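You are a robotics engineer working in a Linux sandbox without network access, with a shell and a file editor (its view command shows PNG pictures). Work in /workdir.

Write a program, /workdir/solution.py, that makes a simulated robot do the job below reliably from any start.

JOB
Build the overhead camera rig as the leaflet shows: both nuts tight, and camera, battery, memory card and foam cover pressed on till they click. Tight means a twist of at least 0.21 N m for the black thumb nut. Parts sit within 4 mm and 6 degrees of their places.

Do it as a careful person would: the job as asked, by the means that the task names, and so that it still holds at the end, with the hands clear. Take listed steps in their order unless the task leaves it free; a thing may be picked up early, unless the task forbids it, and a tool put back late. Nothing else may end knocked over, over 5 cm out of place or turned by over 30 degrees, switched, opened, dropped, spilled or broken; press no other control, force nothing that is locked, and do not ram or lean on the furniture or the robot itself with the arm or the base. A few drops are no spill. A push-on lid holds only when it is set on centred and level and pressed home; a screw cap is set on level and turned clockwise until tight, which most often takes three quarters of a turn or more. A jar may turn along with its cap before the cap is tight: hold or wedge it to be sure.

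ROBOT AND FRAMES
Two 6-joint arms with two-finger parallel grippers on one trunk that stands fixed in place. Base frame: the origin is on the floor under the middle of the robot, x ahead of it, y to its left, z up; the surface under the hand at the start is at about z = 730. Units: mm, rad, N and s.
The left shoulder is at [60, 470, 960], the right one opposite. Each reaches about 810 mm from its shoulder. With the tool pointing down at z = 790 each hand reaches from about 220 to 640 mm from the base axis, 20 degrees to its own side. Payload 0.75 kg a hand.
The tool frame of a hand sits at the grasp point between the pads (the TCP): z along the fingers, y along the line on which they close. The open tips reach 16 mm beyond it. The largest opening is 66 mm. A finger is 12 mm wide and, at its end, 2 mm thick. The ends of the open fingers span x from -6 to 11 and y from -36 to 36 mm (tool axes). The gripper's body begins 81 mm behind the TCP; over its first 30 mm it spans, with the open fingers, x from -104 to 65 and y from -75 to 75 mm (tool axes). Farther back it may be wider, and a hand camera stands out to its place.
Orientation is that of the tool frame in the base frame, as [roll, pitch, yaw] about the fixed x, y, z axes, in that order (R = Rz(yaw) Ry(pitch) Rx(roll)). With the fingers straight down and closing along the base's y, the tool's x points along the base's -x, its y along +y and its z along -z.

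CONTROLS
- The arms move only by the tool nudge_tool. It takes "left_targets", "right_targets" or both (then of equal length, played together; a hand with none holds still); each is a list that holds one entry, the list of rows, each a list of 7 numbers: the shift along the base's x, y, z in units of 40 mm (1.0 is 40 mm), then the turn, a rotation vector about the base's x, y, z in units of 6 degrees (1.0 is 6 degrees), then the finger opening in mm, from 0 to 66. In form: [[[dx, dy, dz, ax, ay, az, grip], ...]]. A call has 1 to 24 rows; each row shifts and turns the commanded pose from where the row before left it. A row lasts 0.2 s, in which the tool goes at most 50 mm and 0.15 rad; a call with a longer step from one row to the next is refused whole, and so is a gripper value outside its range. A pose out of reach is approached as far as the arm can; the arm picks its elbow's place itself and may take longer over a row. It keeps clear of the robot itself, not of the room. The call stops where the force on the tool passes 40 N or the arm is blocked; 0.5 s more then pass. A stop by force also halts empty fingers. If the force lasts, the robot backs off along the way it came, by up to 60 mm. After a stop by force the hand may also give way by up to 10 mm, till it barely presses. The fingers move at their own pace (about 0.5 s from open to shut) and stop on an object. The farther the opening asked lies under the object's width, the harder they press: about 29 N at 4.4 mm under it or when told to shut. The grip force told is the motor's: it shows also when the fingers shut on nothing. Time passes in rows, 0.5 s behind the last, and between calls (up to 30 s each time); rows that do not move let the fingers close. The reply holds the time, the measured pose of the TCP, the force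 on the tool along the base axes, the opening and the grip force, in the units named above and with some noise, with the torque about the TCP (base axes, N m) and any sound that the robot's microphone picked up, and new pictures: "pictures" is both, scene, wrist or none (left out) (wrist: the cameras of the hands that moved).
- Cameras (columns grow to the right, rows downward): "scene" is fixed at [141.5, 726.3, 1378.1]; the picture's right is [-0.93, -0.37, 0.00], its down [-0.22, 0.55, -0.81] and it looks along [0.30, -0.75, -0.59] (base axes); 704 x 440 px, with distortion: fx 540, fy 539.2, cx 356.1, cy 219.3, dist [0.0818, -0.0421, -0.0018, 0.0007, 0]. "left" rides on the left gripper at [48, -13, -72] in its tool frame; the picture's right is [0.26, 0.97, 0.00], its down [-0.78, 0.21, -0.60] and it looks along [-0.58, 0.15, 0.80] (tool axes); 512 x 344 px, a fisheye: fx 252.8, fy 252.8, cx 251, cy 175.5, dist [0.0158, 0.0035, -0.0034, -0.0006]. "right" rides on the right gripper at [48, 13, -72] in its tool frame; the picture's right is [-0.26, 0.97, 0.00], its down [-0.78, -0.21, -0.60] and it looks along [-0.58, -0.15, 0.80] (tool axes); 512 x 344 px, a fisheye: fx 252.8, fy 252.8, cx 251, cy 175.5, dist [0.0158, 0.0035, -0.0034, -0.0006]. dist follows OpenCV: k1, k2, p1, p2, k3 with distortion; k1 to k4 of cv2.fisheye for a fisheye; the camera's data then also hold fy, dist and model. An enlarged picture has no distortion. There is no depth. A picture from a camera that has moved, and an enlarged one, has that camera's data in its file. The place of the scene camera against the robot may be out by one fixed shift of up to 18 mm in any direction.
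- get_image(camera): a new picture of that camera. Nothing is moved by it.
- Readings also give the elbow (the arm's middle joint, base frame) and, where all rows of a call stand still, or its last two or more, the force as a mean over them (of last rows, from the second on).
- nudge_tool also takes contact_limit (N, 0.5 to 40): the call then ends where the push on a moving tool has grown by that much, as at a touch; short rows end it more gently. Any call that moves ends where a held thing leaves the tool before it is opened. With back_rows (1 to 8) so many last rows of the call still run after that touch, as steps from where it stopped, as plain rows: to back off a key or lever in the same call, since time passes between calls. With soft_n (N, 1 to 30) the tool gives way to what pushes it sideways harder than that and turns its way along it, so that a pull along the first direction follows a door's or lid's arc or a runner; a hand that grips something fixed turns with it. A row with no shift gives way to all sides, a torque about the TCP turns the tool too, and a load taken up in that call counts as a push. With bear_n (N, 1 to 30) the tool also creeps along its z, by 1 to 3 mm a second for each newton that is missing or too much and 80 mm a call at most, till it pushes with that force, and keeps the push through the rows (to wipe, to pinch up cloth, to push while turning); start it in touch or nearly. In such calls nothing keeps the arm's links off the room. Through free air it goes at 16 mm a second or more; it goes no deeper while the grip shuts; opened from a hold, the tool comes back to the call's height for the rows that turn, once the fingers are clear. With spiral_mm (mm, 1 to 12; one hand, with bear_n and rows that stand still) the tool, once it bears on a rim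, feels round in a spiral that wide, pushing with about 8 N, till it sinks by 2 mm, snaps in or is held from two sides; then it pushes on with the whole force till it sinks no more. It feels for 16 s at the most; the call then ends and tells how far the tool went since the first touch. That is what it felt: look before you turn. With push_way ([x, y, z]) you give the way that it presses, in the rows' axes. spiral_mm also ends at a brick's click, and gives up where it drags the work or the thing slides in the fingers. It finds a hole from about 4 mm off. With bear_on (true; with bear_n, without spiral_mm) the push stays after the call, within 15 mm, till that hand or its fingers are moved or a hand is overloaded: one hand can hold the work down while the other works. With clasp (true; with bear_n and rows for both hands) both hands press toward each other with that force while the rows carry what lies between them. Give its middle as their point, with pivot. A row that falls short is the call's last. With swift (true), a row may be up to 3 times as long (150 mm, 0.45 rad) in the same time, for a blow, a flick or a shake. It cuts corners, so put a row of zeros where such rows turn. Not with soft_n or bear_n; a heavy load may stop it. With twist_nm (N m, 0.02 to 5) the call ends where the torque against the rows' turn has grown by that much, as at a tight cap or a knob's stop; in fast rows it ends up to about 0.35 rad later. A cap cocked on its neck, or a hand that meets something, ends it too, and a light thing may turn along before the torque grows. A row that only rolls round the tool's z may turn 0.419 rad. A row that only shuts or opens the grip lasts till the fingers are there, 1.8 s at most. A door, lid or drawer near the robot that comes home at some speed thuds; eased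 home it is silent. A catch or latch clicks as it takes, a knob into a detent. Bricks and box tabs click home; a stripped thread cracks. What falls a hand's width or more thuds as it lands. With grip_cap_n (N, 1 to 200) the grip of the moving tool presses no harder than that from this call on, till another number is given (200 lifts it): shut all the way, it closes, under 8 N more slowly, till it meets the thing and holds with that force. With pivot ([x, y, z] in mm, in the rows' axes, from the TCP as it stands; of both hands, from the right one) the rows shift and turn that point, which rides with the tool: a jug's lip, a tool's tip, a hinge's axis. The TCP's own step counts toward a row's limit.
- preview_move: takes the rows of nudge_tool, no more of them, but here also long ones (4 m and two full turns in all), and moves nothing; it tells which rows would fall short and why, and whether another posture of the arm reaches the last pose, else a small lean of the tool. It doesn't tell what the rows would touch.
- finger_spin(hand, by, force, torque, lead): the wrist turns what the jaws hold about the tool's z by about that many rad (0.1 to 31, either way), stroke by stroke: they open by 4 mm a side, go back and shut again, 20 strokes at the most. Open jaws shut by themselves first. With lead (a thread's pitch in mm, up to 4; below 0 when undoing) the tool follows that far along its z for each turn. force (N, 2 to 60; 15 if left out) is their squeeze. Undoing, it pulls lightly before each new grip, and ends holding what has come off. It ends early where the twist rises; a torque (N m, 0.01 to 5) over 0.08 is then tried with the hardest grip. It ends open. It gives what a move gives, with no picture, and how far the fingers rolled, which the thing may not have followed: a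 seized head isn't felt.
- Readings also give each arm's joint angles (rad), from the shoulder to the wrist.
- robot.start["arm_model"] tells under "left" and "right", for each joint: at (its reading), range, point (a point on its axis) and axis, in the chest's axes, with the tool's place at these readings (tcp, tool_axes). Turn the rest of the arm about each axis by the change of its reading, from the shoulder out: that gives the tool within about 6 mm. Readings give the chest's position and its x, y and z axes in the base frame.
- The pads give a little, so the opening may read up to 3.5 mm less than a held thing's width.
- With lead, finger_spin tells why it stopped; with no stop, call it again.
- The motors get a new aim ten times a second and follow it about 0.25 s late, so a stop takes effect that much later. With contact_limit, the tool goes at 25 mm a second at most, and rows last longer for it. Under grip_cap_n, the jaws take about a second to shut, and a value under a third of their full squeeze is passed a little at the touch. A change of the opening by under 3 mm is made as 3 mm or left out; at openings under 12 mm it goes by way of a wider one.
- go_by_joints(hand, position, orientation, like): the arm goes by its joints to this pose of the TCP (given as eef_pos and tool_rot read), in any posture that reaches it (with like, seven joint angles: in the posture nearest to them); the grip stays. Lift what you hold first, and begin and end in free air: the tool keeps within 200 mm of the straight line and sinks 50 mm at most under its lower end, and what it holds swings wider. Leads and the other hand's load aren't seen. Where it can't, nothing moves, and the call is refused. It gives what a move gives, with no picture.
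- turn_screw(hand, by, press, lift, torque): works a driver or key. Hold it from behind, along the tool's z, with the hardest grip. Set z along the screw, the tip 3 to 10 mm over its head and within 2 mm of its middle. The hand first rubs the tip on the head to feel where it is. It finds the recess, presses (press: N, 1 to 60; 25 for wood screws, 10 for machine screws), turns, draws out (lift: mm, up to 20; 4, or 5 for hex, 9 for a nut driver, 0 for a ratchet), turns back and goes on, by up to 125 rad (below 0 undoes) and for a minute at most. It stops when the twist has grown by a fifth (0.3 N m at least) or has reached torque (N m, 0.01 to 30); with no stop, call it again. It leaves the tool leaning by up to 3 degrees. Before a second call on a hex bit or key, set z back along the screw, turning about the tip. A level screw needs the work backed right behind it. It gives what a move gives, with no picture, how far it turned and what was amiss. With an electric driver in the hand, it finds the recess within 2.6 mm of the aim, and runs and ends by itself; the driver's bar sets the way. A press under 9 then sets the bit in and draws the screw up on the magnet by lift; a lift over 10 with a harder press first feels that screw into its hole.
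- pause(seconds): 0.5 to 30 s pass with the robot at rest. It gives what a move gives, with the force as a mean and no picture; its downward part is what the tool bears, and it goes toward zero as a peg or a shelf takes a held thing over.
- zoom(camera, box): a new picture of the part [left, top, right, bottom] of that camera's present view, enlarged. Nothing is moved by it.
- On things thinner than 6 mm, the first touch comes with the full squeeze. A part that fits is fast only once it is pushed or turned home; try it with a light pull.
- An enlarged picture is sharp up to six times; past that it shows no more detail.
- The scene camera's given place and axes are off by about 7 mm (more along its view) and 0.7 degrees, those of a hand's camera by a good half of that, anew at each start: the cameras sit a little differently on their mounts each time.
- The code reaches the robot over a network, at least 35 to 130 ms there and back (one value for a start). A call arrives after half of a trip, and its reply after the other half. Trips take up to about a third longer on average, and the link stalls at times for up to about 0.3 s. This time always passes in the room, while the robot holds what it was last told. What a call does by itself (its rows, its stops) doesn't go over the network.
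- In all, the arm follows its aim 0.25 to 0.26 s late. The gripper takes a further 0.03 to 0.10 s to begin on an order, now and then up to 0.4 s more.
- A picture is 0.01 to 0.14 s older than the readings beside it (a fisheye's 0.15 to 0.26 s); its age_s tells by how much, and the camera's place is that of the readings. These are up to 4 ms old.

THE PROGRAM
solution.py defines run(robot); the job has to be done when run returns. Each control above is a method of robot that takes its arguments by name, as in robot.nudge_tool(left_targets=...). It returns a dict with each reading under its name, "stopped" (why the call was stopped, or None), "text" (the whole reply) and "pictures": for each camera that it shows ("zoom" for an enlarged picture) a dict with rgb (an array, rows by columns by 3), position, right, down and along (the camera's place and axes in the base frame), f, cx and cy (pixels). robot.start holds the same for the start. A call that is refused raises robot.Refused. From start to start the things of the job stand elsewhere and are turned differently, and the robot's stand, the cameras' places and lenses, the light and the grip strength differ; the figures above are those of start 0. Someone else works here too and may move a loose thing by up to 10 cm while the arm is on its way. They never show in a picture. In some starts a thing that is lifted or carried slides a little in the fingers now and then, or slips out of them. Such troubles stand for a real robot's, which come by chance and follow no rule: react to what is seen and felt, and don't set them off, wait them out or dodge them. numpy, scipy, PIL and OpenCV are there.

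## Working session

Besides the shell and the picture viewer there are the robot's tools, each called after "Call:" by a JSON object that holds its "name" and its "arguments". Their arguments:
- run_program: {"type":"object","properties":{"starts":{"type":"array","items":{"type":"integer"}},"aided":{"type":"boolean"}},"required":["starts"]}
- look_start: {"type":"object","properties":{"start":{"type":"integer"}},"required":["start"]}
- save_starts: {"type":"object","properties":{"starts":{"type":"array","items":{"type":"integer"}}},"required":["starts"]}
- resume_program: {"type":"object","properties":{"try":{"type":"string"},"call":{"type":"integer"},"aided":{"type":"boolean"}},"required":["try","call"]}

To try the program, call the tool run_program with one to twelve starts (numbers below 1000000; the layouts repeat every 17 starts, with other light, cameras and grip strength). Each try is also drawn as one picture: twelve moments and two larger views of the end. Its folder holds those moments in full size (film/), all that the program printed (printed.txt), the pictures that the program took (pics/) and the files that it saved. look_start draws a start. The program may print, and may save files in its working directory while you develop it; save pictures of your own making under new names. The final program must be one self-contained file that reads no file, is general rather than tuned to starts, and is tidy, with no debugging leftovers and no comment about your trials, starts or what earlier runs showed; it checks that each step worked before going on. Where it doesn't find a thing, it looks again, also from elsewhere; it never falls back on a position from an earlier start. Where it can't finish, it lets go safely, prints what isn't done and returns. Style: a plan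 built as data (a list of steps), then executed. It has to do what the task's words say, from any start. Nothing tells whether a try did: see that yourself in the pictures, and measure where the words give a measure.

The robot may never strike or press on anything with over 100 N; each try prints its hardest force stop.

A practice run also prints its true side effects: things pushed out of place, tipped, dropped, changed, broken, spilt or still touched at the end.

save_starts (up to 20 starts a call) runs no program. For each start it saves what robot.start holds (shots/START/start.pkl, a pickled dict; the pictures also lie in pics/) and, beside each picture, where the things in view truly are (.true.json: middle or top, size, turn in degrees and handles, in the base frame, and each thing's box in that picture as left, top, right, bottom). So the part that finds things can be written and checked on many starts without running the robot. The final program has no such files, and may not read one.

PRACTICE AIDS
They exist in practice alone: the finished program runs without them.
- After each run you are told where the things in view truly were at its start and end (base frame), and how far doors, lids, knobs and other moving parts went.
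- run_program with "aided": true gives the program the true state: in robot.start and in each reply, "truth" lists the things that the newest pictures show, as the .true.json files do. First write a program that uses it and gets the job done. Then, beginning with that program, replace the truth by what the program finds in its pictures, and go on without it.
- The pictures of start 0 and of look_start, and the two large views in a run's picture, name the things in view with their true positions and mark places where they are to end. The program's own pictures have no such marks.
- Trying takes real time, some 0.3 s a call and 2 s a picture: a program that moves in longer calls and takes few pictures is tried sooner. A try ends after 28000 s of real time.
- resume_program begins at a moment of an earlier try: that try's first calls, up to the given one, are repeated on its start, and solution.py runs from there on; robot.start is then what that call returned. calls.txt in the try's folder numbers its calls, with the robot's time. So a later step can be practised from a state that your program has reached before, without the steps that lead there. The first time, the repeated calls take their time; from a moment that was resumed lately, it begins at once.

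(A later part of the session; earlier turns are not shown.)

```bash
cd /workdir && ls && wc -l src/*
```

```text
build.py
dev.py
montage.py
opt.json
pics
py
runs
shots
solution.py
src
start0
v
x
zm.py
   86 src/a_geom.py
  120 src/b_mesh.py
  213 src/c_pic.py
  131 src/d_parts.py
  109 src/e_belief.py
  230 src/f_hand.py
   88 src/g_cell.py
   79 src/h_look.py
  136 src/i_route.py
  176 src/j_find.py
  167 src/k_plan.py
  132 src/m_skill.py
  173 src/n_fit.py
   22 src/y_steps.py
   19 src/z_run.py
 1881 total
```

```bash
cd /workdir && cat src/a_geom.py src/b_mesh.py src/c_pic.py
```

```text
import itertools
from collections import namedtuple

import cv2
import numpy as np
from scipy.sparse.csgraph import dijkstra
from scipy.spatial.transform import Rotation

cv2.setNumThreads(1)


# ---------------------------------------------------------------- poses (4 x 4 matrices, mm)

def pose(p=(0, 0, 0), R=None):
    p = np.asarray(p, float)
    T = np.tile(np.eye(4), p.shape[:-1] + (1, 1))
    T[..., :3, 3] = p
    if R is not None:
        T[..., :3, :3] = R
    return T


def shift(x=0.0, y=0.0, z=0.0):
    return pose(np.stack(np.broadcast_arrays(x, y, z), -1))


def turn(axis, degrees):
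    """A turn about the x, y or z axis, or an array of such turns."""
    i = 'xyz'.index(axis)
    j, k = (i + 1) % 3, (i + 2) % 3
    c, s = np.cos(np.radians(degrees)), np.sin(np.radians(degrees))
    T = np.zeros(np.shape(degrees) + (4, 4))
    T[..., i, i] = T[..., 3, 3] = 1
    T[..., j, j], T[..., j, k], T[..., k, j], T[..., k, k] = c, -s, s, c
    return T


def inv(T):
    return np.linalg.inv(T)


def carry(T, points):
    return np.asarray(points, float) @ T[:3, :3].T + T[:3, 3]


def rotation(vector):
    return cv2.Rodrigues(np.array(vector, float))[0]


def rotvec(R):
    return Rotation.from_matrix(R[:3, :3]).as_rotvec()


def moved(T, d):
    """T shifted by d[:3] and turned about its own origin by the rotation vector d[3:]."""
    return pose(T[:3, 3] + d[:3], rotation(d[3:]) @ T[:3, :3])


def gap(A, B):
    """The six numbers d for which moved(A, d) is B."""
    return np.r_[B[:3, 3] - A[:3, 3], rotvec(B[:3, :3] @ A[:3, :3].T)]


def yaw_of(T):
    return np.degrees(np.arctan2(T[1, 0] - T[0, 1], T[0, 0] + T[1, 1]))


def lean_of(T):
    return np.degrees(np.arccos(np.clip(T[2, 2], -1, 1)))


def upright(T):
    return pose(T[:3, 3]) @ turn('z', yaw_of(T))


def norm(v, axis=None):
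    return np.linalg.norm(v, axis=axis)


def unit(v):
    v = np.asarray(v, float)
    return v / (np.linalg.norm(v, axis=-1, keepdims=True) + 1e-12)


SAME = np.eye(4)
DOWN = turn('y', 180)


# ---------------------------------------------------------------- shapes

def rect(sx, sy, z, x=0.0, y=0.0):
    return np.array([(x + a * sx / 2, y + b * sy / 2, z) for a, b in ((1, 1), (-1, 1), (-1, -1), (1, -1))])


def circle(r, z, x=0.0, y=0.0, n=32):
    a = np.arange(n) * 2 * np.pi / n
    r = r * (1 + (np.pi / n) ** 2 / 3)
    return np.c_[x + r * np.cos(a), y + r * np.sin(a), np.full(n, float(z))]


def box(sx, sy, z0, z1, x=0.0, y=0.0):
    return [rect(0, 0, z0, x, y), rect(sx, sy, z0, x, y), rect(sx, sy, z1, x, y), rect(0, 0, z1, x, y)]


def stack(*levels, x=0.0, y=0.0):
    """Rectangles (sx, sy, z), listed from the bottom up the outside and then down the inside."""
    return [rect(sx, sy, z, x, y) for sx, sy, z in levels]


def lathe(*levels, x=0.0, y=0.0, n=32):
    """Circles (r, z), listed from the bottom up the outside and then down the inside."""
    return [circle(r, z, x, y, n) for r, z in levels]


class Shape:
    """A body made of lofts (lists of rings): its triangles, and sample points on its edges."""

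    def __init__(self, *lofts, spacing=1.0):
        self.lofts = [np.array(loft, float) for loft in lofts]
        triangles, edges = [], []
        for v in self.lofts:
            w = np.roll(v, -1, 1)
            normal = np.cross(w[1:] - v[:-1], v[1:] - w[:-1])
            normal = unit(normal)
            triangles += [np.stack(t, 2).reshape(-1, 3, 3) for t in ((v[:-1], w[:-1], w[1:]), (v[:-1], w[1:], v[1:]))]
            before = np.concatenate([normal[-1:] if np.allclose(v[0], v[-1]) else -normal[:1], normal])
            after = np.concatenate([normal, -normal[-1:]])
            last = len(v) - np.allclose(v[0], v[-1])
            edges.append(np.stack([v, w, before, after], 2)[:last].reshape(-1, 4, 3))
            edges.append(np.stack([v[:-1], v[1:], np.roll(normal, 1, 1), normal], 2).reshape(-1, 4, 3))
        t = np.concatenate(triangles)
        self.triangles = t[norm(np.cross(t[:, 1] - t[:, 0], t[:, 2] - t[:, 0]), 1) > 1e-6]
        e = np.concatenate(edges)
        length, bend = norm(e[:, 1] - e[:, 0], 1), (e[:, 2] * e[:, 3]).sum(1)
        keep = (length > 0.3) & (bend < 0.9995)
        e, length, bend = e[keep], length[keep], bend[keep]
        count = np.ceil(length / spacing - 0.013).astype(int)
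        k = np.repeat(np.arange(len(e)), count)
        along = (np.arange(len(k)) - np.repeat(np.cumsum(count) - count, count) + 0.5) / count[k]
        self.tangent = unit(e[k, 1] - e[k, 0])
        self.points = e[k, 0] + along[:, None] * (e[k, 1] - e[k, 0])
        self.sides = e[k, 2:]
        self.sharp = bend[k] < 0.88
        corners = self.triangles.reshape(-1, 3)
        self.low, self.high = corners.min(0), corners.max(0)
        self.centre = (self.low + self.high) / 2
        self.corners = np.array(list(itertools.product(*zip(self.low, self.high))))


def hidden(points, triangles, slack=0.6):
    """Which points lie behind any of the triangles, all in the camera's frame."""
    a, b, c = triangles[:, 0], triangles[:, 1], triangles[:, 2]
    planes = np.stack([np.cross(b, c), np.cross(c, a), np.cross(a, b)])
    volume = (planes[0] * a).sum(1)
    front = volume < -1e-6
    planes = (planes[:, front] / volume[front, None]).astype(np.float32)
    nearer = (points - slack * unit(points)).astype(np.float32)
    u, v, w = (nearer @ p.T for p in planes)
    return ((np.minimum(np.minimum(u, v), w) > 1e-5) & (u + v + w > 1)).any(1)


# ---------------------------------------------------------------- blocks (convex bodies of 8 corners)

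BLOCK_FACES = np.array([(0, 2, 1), (0, 3, 2), (4, 5, 6), (4, 6, 7)]
                       + [t for i, j in ((0, 1), (1, 2), (2, 3), (3, 0)) for t in ((i, j, j + 4), (i, j + 4, i + 4))])
BLOCK_EDGES = np.array([(1, -1, -1, 1, 1, -1, -1, 1), (1, 1, -1, -1, 1, 1, -1, -1), (-1, -1, -1, -1, 1, 1, 1, 1)], np.float32)
NO_BLOCKS = np.zeros((0, 8, 3))
FAR = 30.0


def block(sx, sy, z0, z1, x=0.0, y=0.0):
    return np.r_[rect(sx, sy, z0, x, y), rect(sx, sy, z1, x, y)]


def span(x0, x1, y0, y1, z0, z1):
    return block(x1 - x0, y1 - y0, z0, z1, (x0 + x1) / 2, (y0 + y1) / 2)


def spread_blocks(poses, blocks):
    """The blocks (b, 8, 3) at each of the poses (n, 4, 4), as (n, b, 8, 3)."""
    return blocks @ poses[:, None, :3, :3].swapaxes(-1, -2) + poses[:, None, None, :3, 3]


def clearance(moving, fixed):
    """For each set of moving blocks a lower bound, FAR at most, of its distance from the fixed ones."""
    moving, fixed = moving.astype(np.float32), fixed.astype(np.float32)
    result = np.full(len(moving), FAR, np.float32)
    if not len(moving) or not len(fixed):
        return result
    low, high, bottom, top = moving.min(2), moving.max(2), fixed.min(1), fixed.max(1)
    apart = np.full(low.shape[:2] + (len(fixed),), -np.inf, np.float32)
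    for c in range(3):
        apart = np.maximum(apart, np.maximum(low[:, :, None, c] - top[:, c], bottom[:, c] - high[:, :, None, c]))
    pairs = np.argwhere(apart < FAR)
    for first in range(0, len(pairs), 8000):
        i, j, k = pairs[first:first + 8000].T
        a, b = moving[i, j], fixed[k]
        edges = np.concatenate([BLOCK_EDGES @ a, BLOCK_EDGES @ b], 1)
        one, other = np.triu_indices(6, 1)
        axes = np.cross(edges[:, one], edges[:, other])
        axes /= np.sqrt((axes ** 2).sum(2, keepdims=True)) + 1e-3
        along = np.ascontiguousarray((np.concatenate([a, b], 1) @ axes.swapaxes(1, 2)).swapaxes(0, 1))
        pa, pb = along[:8], along[8:]
        parted = np.maximum(pa.min(0) - pb.max(0), pb.min(0) - pa.max(0)).max(1)
        np.minimum.at(result, i, np.maximum(parted, apart[i, j, k]))
    return result


# ---------------------------------------------------------------- fitting shapes to pictures

FAINT_EDGE = 2.0
GAMMA = 2.2
DIRECTIONS = 8
# Ranges of hue and saturation (of 256) and of brightness (per cent of the picture's white).
COLOURS = {'blue': ((135, 175), (58, 300), (25, 200)), 'red': ((-14, 12), (90, 300), (12, 200)),
           'orange': ((5, 20), (180, 300), (20, 200)), 'yellow': ((23, 40), (180, 300), (25, 200)),
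           'green': ((62, 122), (70, 300), (10, 200)), 'brown': ((10, 25), (85, 200), (20, 80)),
           'dark': ((-99, 300), (-99, 110), (-99, 60)), 'grey': ((-99, 300), (-99, 85), (-99, 75)),
           'pale': ((-99, 300), (-99, 150), (25, 200))}
NOISE = np.random.default_rng(0).standard_normal((1200, 6))

# A fitted pose, the share of its outline that lies on edges, the points of that outline, and what
# the picture alone says of the pose: the information matrix and the gradient of its likelihood.
Fit = namedtuple('Fit', 'T score points information pull', defaults=(0.0, (), None, None))


def clearness(step):
    return step ** 2 / (step ** 2 + FAINT_EDGE ** 2)


class Picture:
    """An undistorted picture. Poses here are in the camera's frame: x right, y down, z along."""

    def __init__(self, data):
        self.rgb = np.ascontiguousarray(data['rgb'])
        self.f, self.middle = data['f'], np.array([data['cx'], data['cy']])
        self.size = np.array(self.rgb.shape[1::-1])
        self.tone = cv2.GaussianBlur(np.sqrt(self.rgb.astype(np.float32) + 12) * 16, (0, 0), 0.8)
        self.light = cv2.GaussianBlur((self.rgb / np.float32(255)) ** GAMMA, (0, 0), 0.7)
        self.screens = np.zeros((0, 3, 3))
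        self.maps = None

    def project(self, points):
        return self.f * points[..., :2] / np.maximum(points[..., 2:], 1.0) + self.middle

    def rays(self, pixels):
        xy = (np.asarray(pixels, float) - self.middle) / self.f
        return np.concatenate([xy, np.ones_like(xy[..., :1])], -1)

    def inside(self, pixels, margin=3):
        return ((pixels > margin) & (pixels < self.size - 1 - margin)).all(-1)

    def sample(self, image, pixels):
        flat = pixels.reshape(len(pixels), -1, 2).astype(np.float32)
        values = cv2.remap(image, flat, None, cv2.INTER_LINEAR, borderMode=cv2.BORDER_REPLICATE)
        return values.reshape(pixels.shape[:-1] + image.shape[2:])

    def tint(self, colour):
        """How well each pixel has the colour, from 0 to 1. Pale things count only where they show edges."""
        hsv = cv2.cvtColor(cv2.GaussianBlur(self.rgb, (0, 0), 1), cv2.COLOR_RGB2HSV_FULL).astype(np.float32)
        hsv[..., 0] = (hsv[..., 0] + 40) % 256 - 40
        hsv[..., 2] *= 100 / np.percentile(hsv[::4, ::4, 2], 93)
        low, high = np.float32(COLOURS[colour]).T
        tint = np.clip(0.5 + np.minimum(hsv - low, high - hsv) / np.float32((4, 30, 20)), 0, 1).min(2)
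        if colour == 'pale':
            tint *= np.clip(cv2.morphologyEx(self.tone, cv2.MORPH_GRADIENT, np.ones((7, 7))).max(2) / 15 - 0.5, 0, 1)
        return tint

    def cover(self, solids, grow=0):
        """The pixels that convex bodies, given by their corners, cover."""
        mask = np.zeros(self.size[::-1], np.uint8)
        for corners in np.clip(self.project(solids[solids[..., 2].max(1) > 5]), -3e4, 3e4).round().astype(np.int32):
            cv2.fillConvexPoly(mask, cv2.convexHull(corners), 1)
        return cv2.dilate(mask, None, iterations=grow) > 0

    def outline(self, shape, T, most=500, screened=True):
        """Indices of the shape's edge points that show in the picture."""
        eye = inv(T)[:3, 3]
        facing = np.einsum('nij,nj->ni', shape.sides, unit(eye - shape.points))
        front = facing > 0
        edge = (front[:, 0] != front[:, 1]) | (shape.sharp & (facing.min(1) > 0.03))
        points = carry(T, shape.points)
        k = np.flatnonzero(edge & (points[:, 2] > 15) & self.inside(self.project(points)))
        if len(k) > 2 * most:
            k = k[np.linspace(0, len(k) - 1, 2 * most).astype(int)]
        k = k[~hidden(points[k], carry(T, shape.triangles))]
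        if screened and len(self.screens):
            k = k[~hidden(points[k], self.screens, 1.5)]
        return k[np.linspace(0, len(k) - 1, min(most, len(k))).astype(int)]

    def linearise(self, shape, T, k):
        """Pixels and normals of edge points, and how far they move across their edge as T moves."""
        P, along = carry(T, shape.points[k]), shape.tangent[k] @ T[:3, :3].T
        plane = np.cross(P, along)
        plane /= norm(plane[:, :2], 1)[:, None] + 1e-9
        pull = plane * (self.f / P[:, 2:])
        return self.project(P), plane[:, :2], np.c_[pull, np.cross(P - T[:3, 3], pull)]

    def profiles(self, pixels, normals, reach):
        """Across each edge, at whole pixels from -reach to reach: where an edge lies, and how clear it is."""
        steps = np.arange(-reach - 2, reach + 3)[None, :, None, None]
        aside = np.array([-2.0, 0, 2])[None, None, :, None]
        n = normals[:, None, None]
        light = self.sample(self.light, pixels[:, None, None] + steps * n + aside * n[..., ::-1] * (1, -1)).mean(2)
        tone = np.sqrt(255 * light ** (1 / GAMMA) + 12) * 16
        g = norm(light[:, 2:] - light[:, :-2], 2)
        left, mid, right = g[:, :-2], g[:, 1:-1], g[:, 2:]
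        offset = np.arange(-reach, reach + 1) + np.clip(
            (right - left) / (2 * np.maximum(2 * mid - left - right, 1e-9)), -0.5, 0.5)
        step = norm(tone[:, 3:-1] - tone[:, 1:-3], 2) / 2
        return offset, step * ((mid >= left) & (mid >= right))

    def edges_near(self, pixels, normals, reach):
        """For each point the offset of the likeliest edge within reach, and how clear it is (0 to 1)."""
        offset, step = self.profiles(pixels, normals, int(np.ceil(reach)))
        clear = clearness(step)
        best = np.argmax(clear * step ** 0.25 * np.exp(-(offset / reach) ** 2), 1)
        rows = np.arange(len(step))
        return offset[rows, best], clear[rows, best]

    def edge_maps(self):
        """At half size, for each direction: how near each pixel is to an edge of that direction."""
        if self.maps is None:
            small = cv2.resize(self.tone, None, fx=0.5, fy=0.5, interpolation=cv2.INTER_AREA)
            gx, gy = (cv2.Sobel(small, -1, *order, scale=1 / 8) for order in ((1, 0), (0, 1)))
            xx, xy, yy = (cv2.transform(p, np.ones((1, 3))) for p in (gx * gx, gx * gy, gy * gy))
            total = xx + yy
            self.maps = []
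            for a in np.arange(DIRECTIONS) * np.pi / DIRECTIONS:
                step = (round(np.sin(a)), round(np.cos(a)))
                ridge = (total >= np.roll(total, step, (0, 1))) & (total >= np.roll(total, (-step[0], -step[1]), (0, 1)))
                match = ((xx - yy) * np.float32(np.cos(2 * a)) + xy * np.float32(2 * np.sin(2 * a))) / (total + 2 * FAINT_EDGE ** 2)
                self.maps.append(cv2.GaussianBlur(cv2.dilate(np.maximum(match, 0) ** 2 * ridge, None), (0, 0), 0.8))
        return self.maps

    def slide(self, shape, T, reach, count=3):
        """The best few poses, with their scores, that T takes when its outline slides over the picture."""
        k = self.outline(shape, T, 130)
        if len(k) < 12:
            return []
        pixels, normals, _ = self.linearise(shape, T, k)
        way = np.round(np.arctan2(normals[:, 1], normals[:, 0]) / np.pi * DIRECTIONS).astype(int) % DIRECTIONS
        r, maps = int(reach / 2) + 1, self.edge_maps()
        height, width = maps[0].shape
        total = np.zeros((2 * r + 1, 2 * r + 1), np.float32)
        for (u, v), i in zip(np.round(pixels / 2 - 0.25).astype(int), way):
            top, left = max(v - r, 0), max(u - r, 0)
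            patch = maps[i][top:min(v + r + 1, height), left:min(u + r + 1, width)]
            total[top - v + r:top - v + r + patch.shape[0], left - u + r:left - u + r + patch.shape[1]] += patch
        far = np.hypot(*np.mgrid[-r:r + 1, -r:r + 1]) / r
        total = total / len(k) - 0.06 * far ** 2
        peaks = np.argwhere(total >= cv2.dilate(total, np.ones((5, 5), np.uint8)))
        peaks = peaks[np.argsort(-total[peaks[:, 0], peaks[:, 1]])[:count]]
        step = 2 * carry(T, shape.points[k])[:, 2].mean() / self.f
        found = []
        for v, u in peaks:
            found.append((total[v, u], shift((u - r) * step, (v - r) * step) @ T))
        return found

    def settle(self, shape, T, prior, spread, reach):
        """Improve T by random trials and then by least squares; spread is the covariance of the prior pose."""
        weight = np.linalg.inv(spread)
        k = self.outline(shape, T, 350)
        if len(k) < 12:
            return Fit(T)
        if reach > 3:
            pixels, normals, J = self.linearise(shape, T, k[::2])
            clear = clearness(self.profiles(pixels, normals, int(reach))[1])
            place = np.arange(-int(reach), int(reach) + 1)
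            fine = np.arange(-2 * int(reach) - 6, 2 * int(reach) + 7) / 2
            start, mean = gap(prior, T), np.zeros(6)
            cover = np.linalg.inv(weight + J.T @ J / len(J) / (reach / 3.5) ** 2)
            for blur in (1.8, 1.4, 1.1, 0.9):
                table = (clear[:, None, :] * np.exp(-0.5 * ((fine[:, None] - place) / blur) ** 2)).max(2)
                trials = mean + NOISE @ np.linalg.cholesky(cover).T
                trials[0] = mean
                index = np.clip(np.rint(2 * (trials @ J.T) - 2 * fine[0]), 0, len(fine) - 1).astype(np.intp)
                off = trials + start
                score = table.ravel()[index + np.arange(len(J)) * len(fine)].mean(1) - 0.004 * ((off @ weight) * off).sum(1)
                best = trials[np.argsort(-score)[:40]]
                mean, cover = best[:10].mean(0), 0.25 * cover + np.cov(best.T)
            T = moved(T, mean)
            k = self.outline(shape, T, 450)
            if len(k) < 12:
                return Fit(T)
        for near, tight in ((3, 1.5), (2.5, 1.0), (2, 0.7), (2, 0.6), (2, 0.5)):
            pixels, normals, J = self.linearise(shape, T, k)
            offset, clear = self.edges_near(pixels, normals, near)
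            start, d = gap(prior, T), np.zeros(6)
            for _ in range(3):
                w = clear / (1 + ((offset - J @ d) / tight) ** 2) ** 2 * min(1.0, 120 / len(k))
                information = J.T @ (w[:, None] * J)
                d = np.linalg.solve(information + weight, J.T @ (w * offset) - weight @ start)
            T = moved(T, d)
        match = clear * np.exp(-0.5 * ((offset - J @ d) / 0.9) ** 2)
        return Fit(T, match.mean(), carry(T, shape.points[k]), information, J.T @ (w * (offset - J @ d)))

    def fit(self, shape, prior, spread, starts=None):
        """The pose of the shape near prior that fits the picture best."""
        k = self.outline(shape, prior, 60)
        if len(k) < 8:
            return Fit(prior)
        J = self.linearise(shape, prior, k)[2]
        reach = float(np.clip(3 * np.sqrt(np.percentile(((J @ spread) * J).sum(1), 80)), 4, 150))
        if starts is None:
            starts = [T for _, T in self.slide(shape, prior, reach)] if reach > 7 else [prior]
        fits = [self.settle(shape, T, prior, spread, min(reach, 10)) for T in starts]
        weight = np.linalg.inv(spread)
        return max(fits, key=lambda fit: fit.score - 0.004 * gap(prior, fit.T) @ weight @ gap(prior, fit.T), default=Fit(prior))


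def spread_of(T, mm, degrees, about=None):
    """Covariance of a pose T that may be off by so much along and about its own axes."""
    R = T[:3, :3]
    A = np.zeros((6, 6))
    A[:3, :3], A[3:, 3:] = R * mm, R * np.radians(degrees)
    if about is not None:
        A[:3, 3:] = np.cross(A[3:, 3:].T, T[:3, 3] - about).T
    return A @ A.T
```

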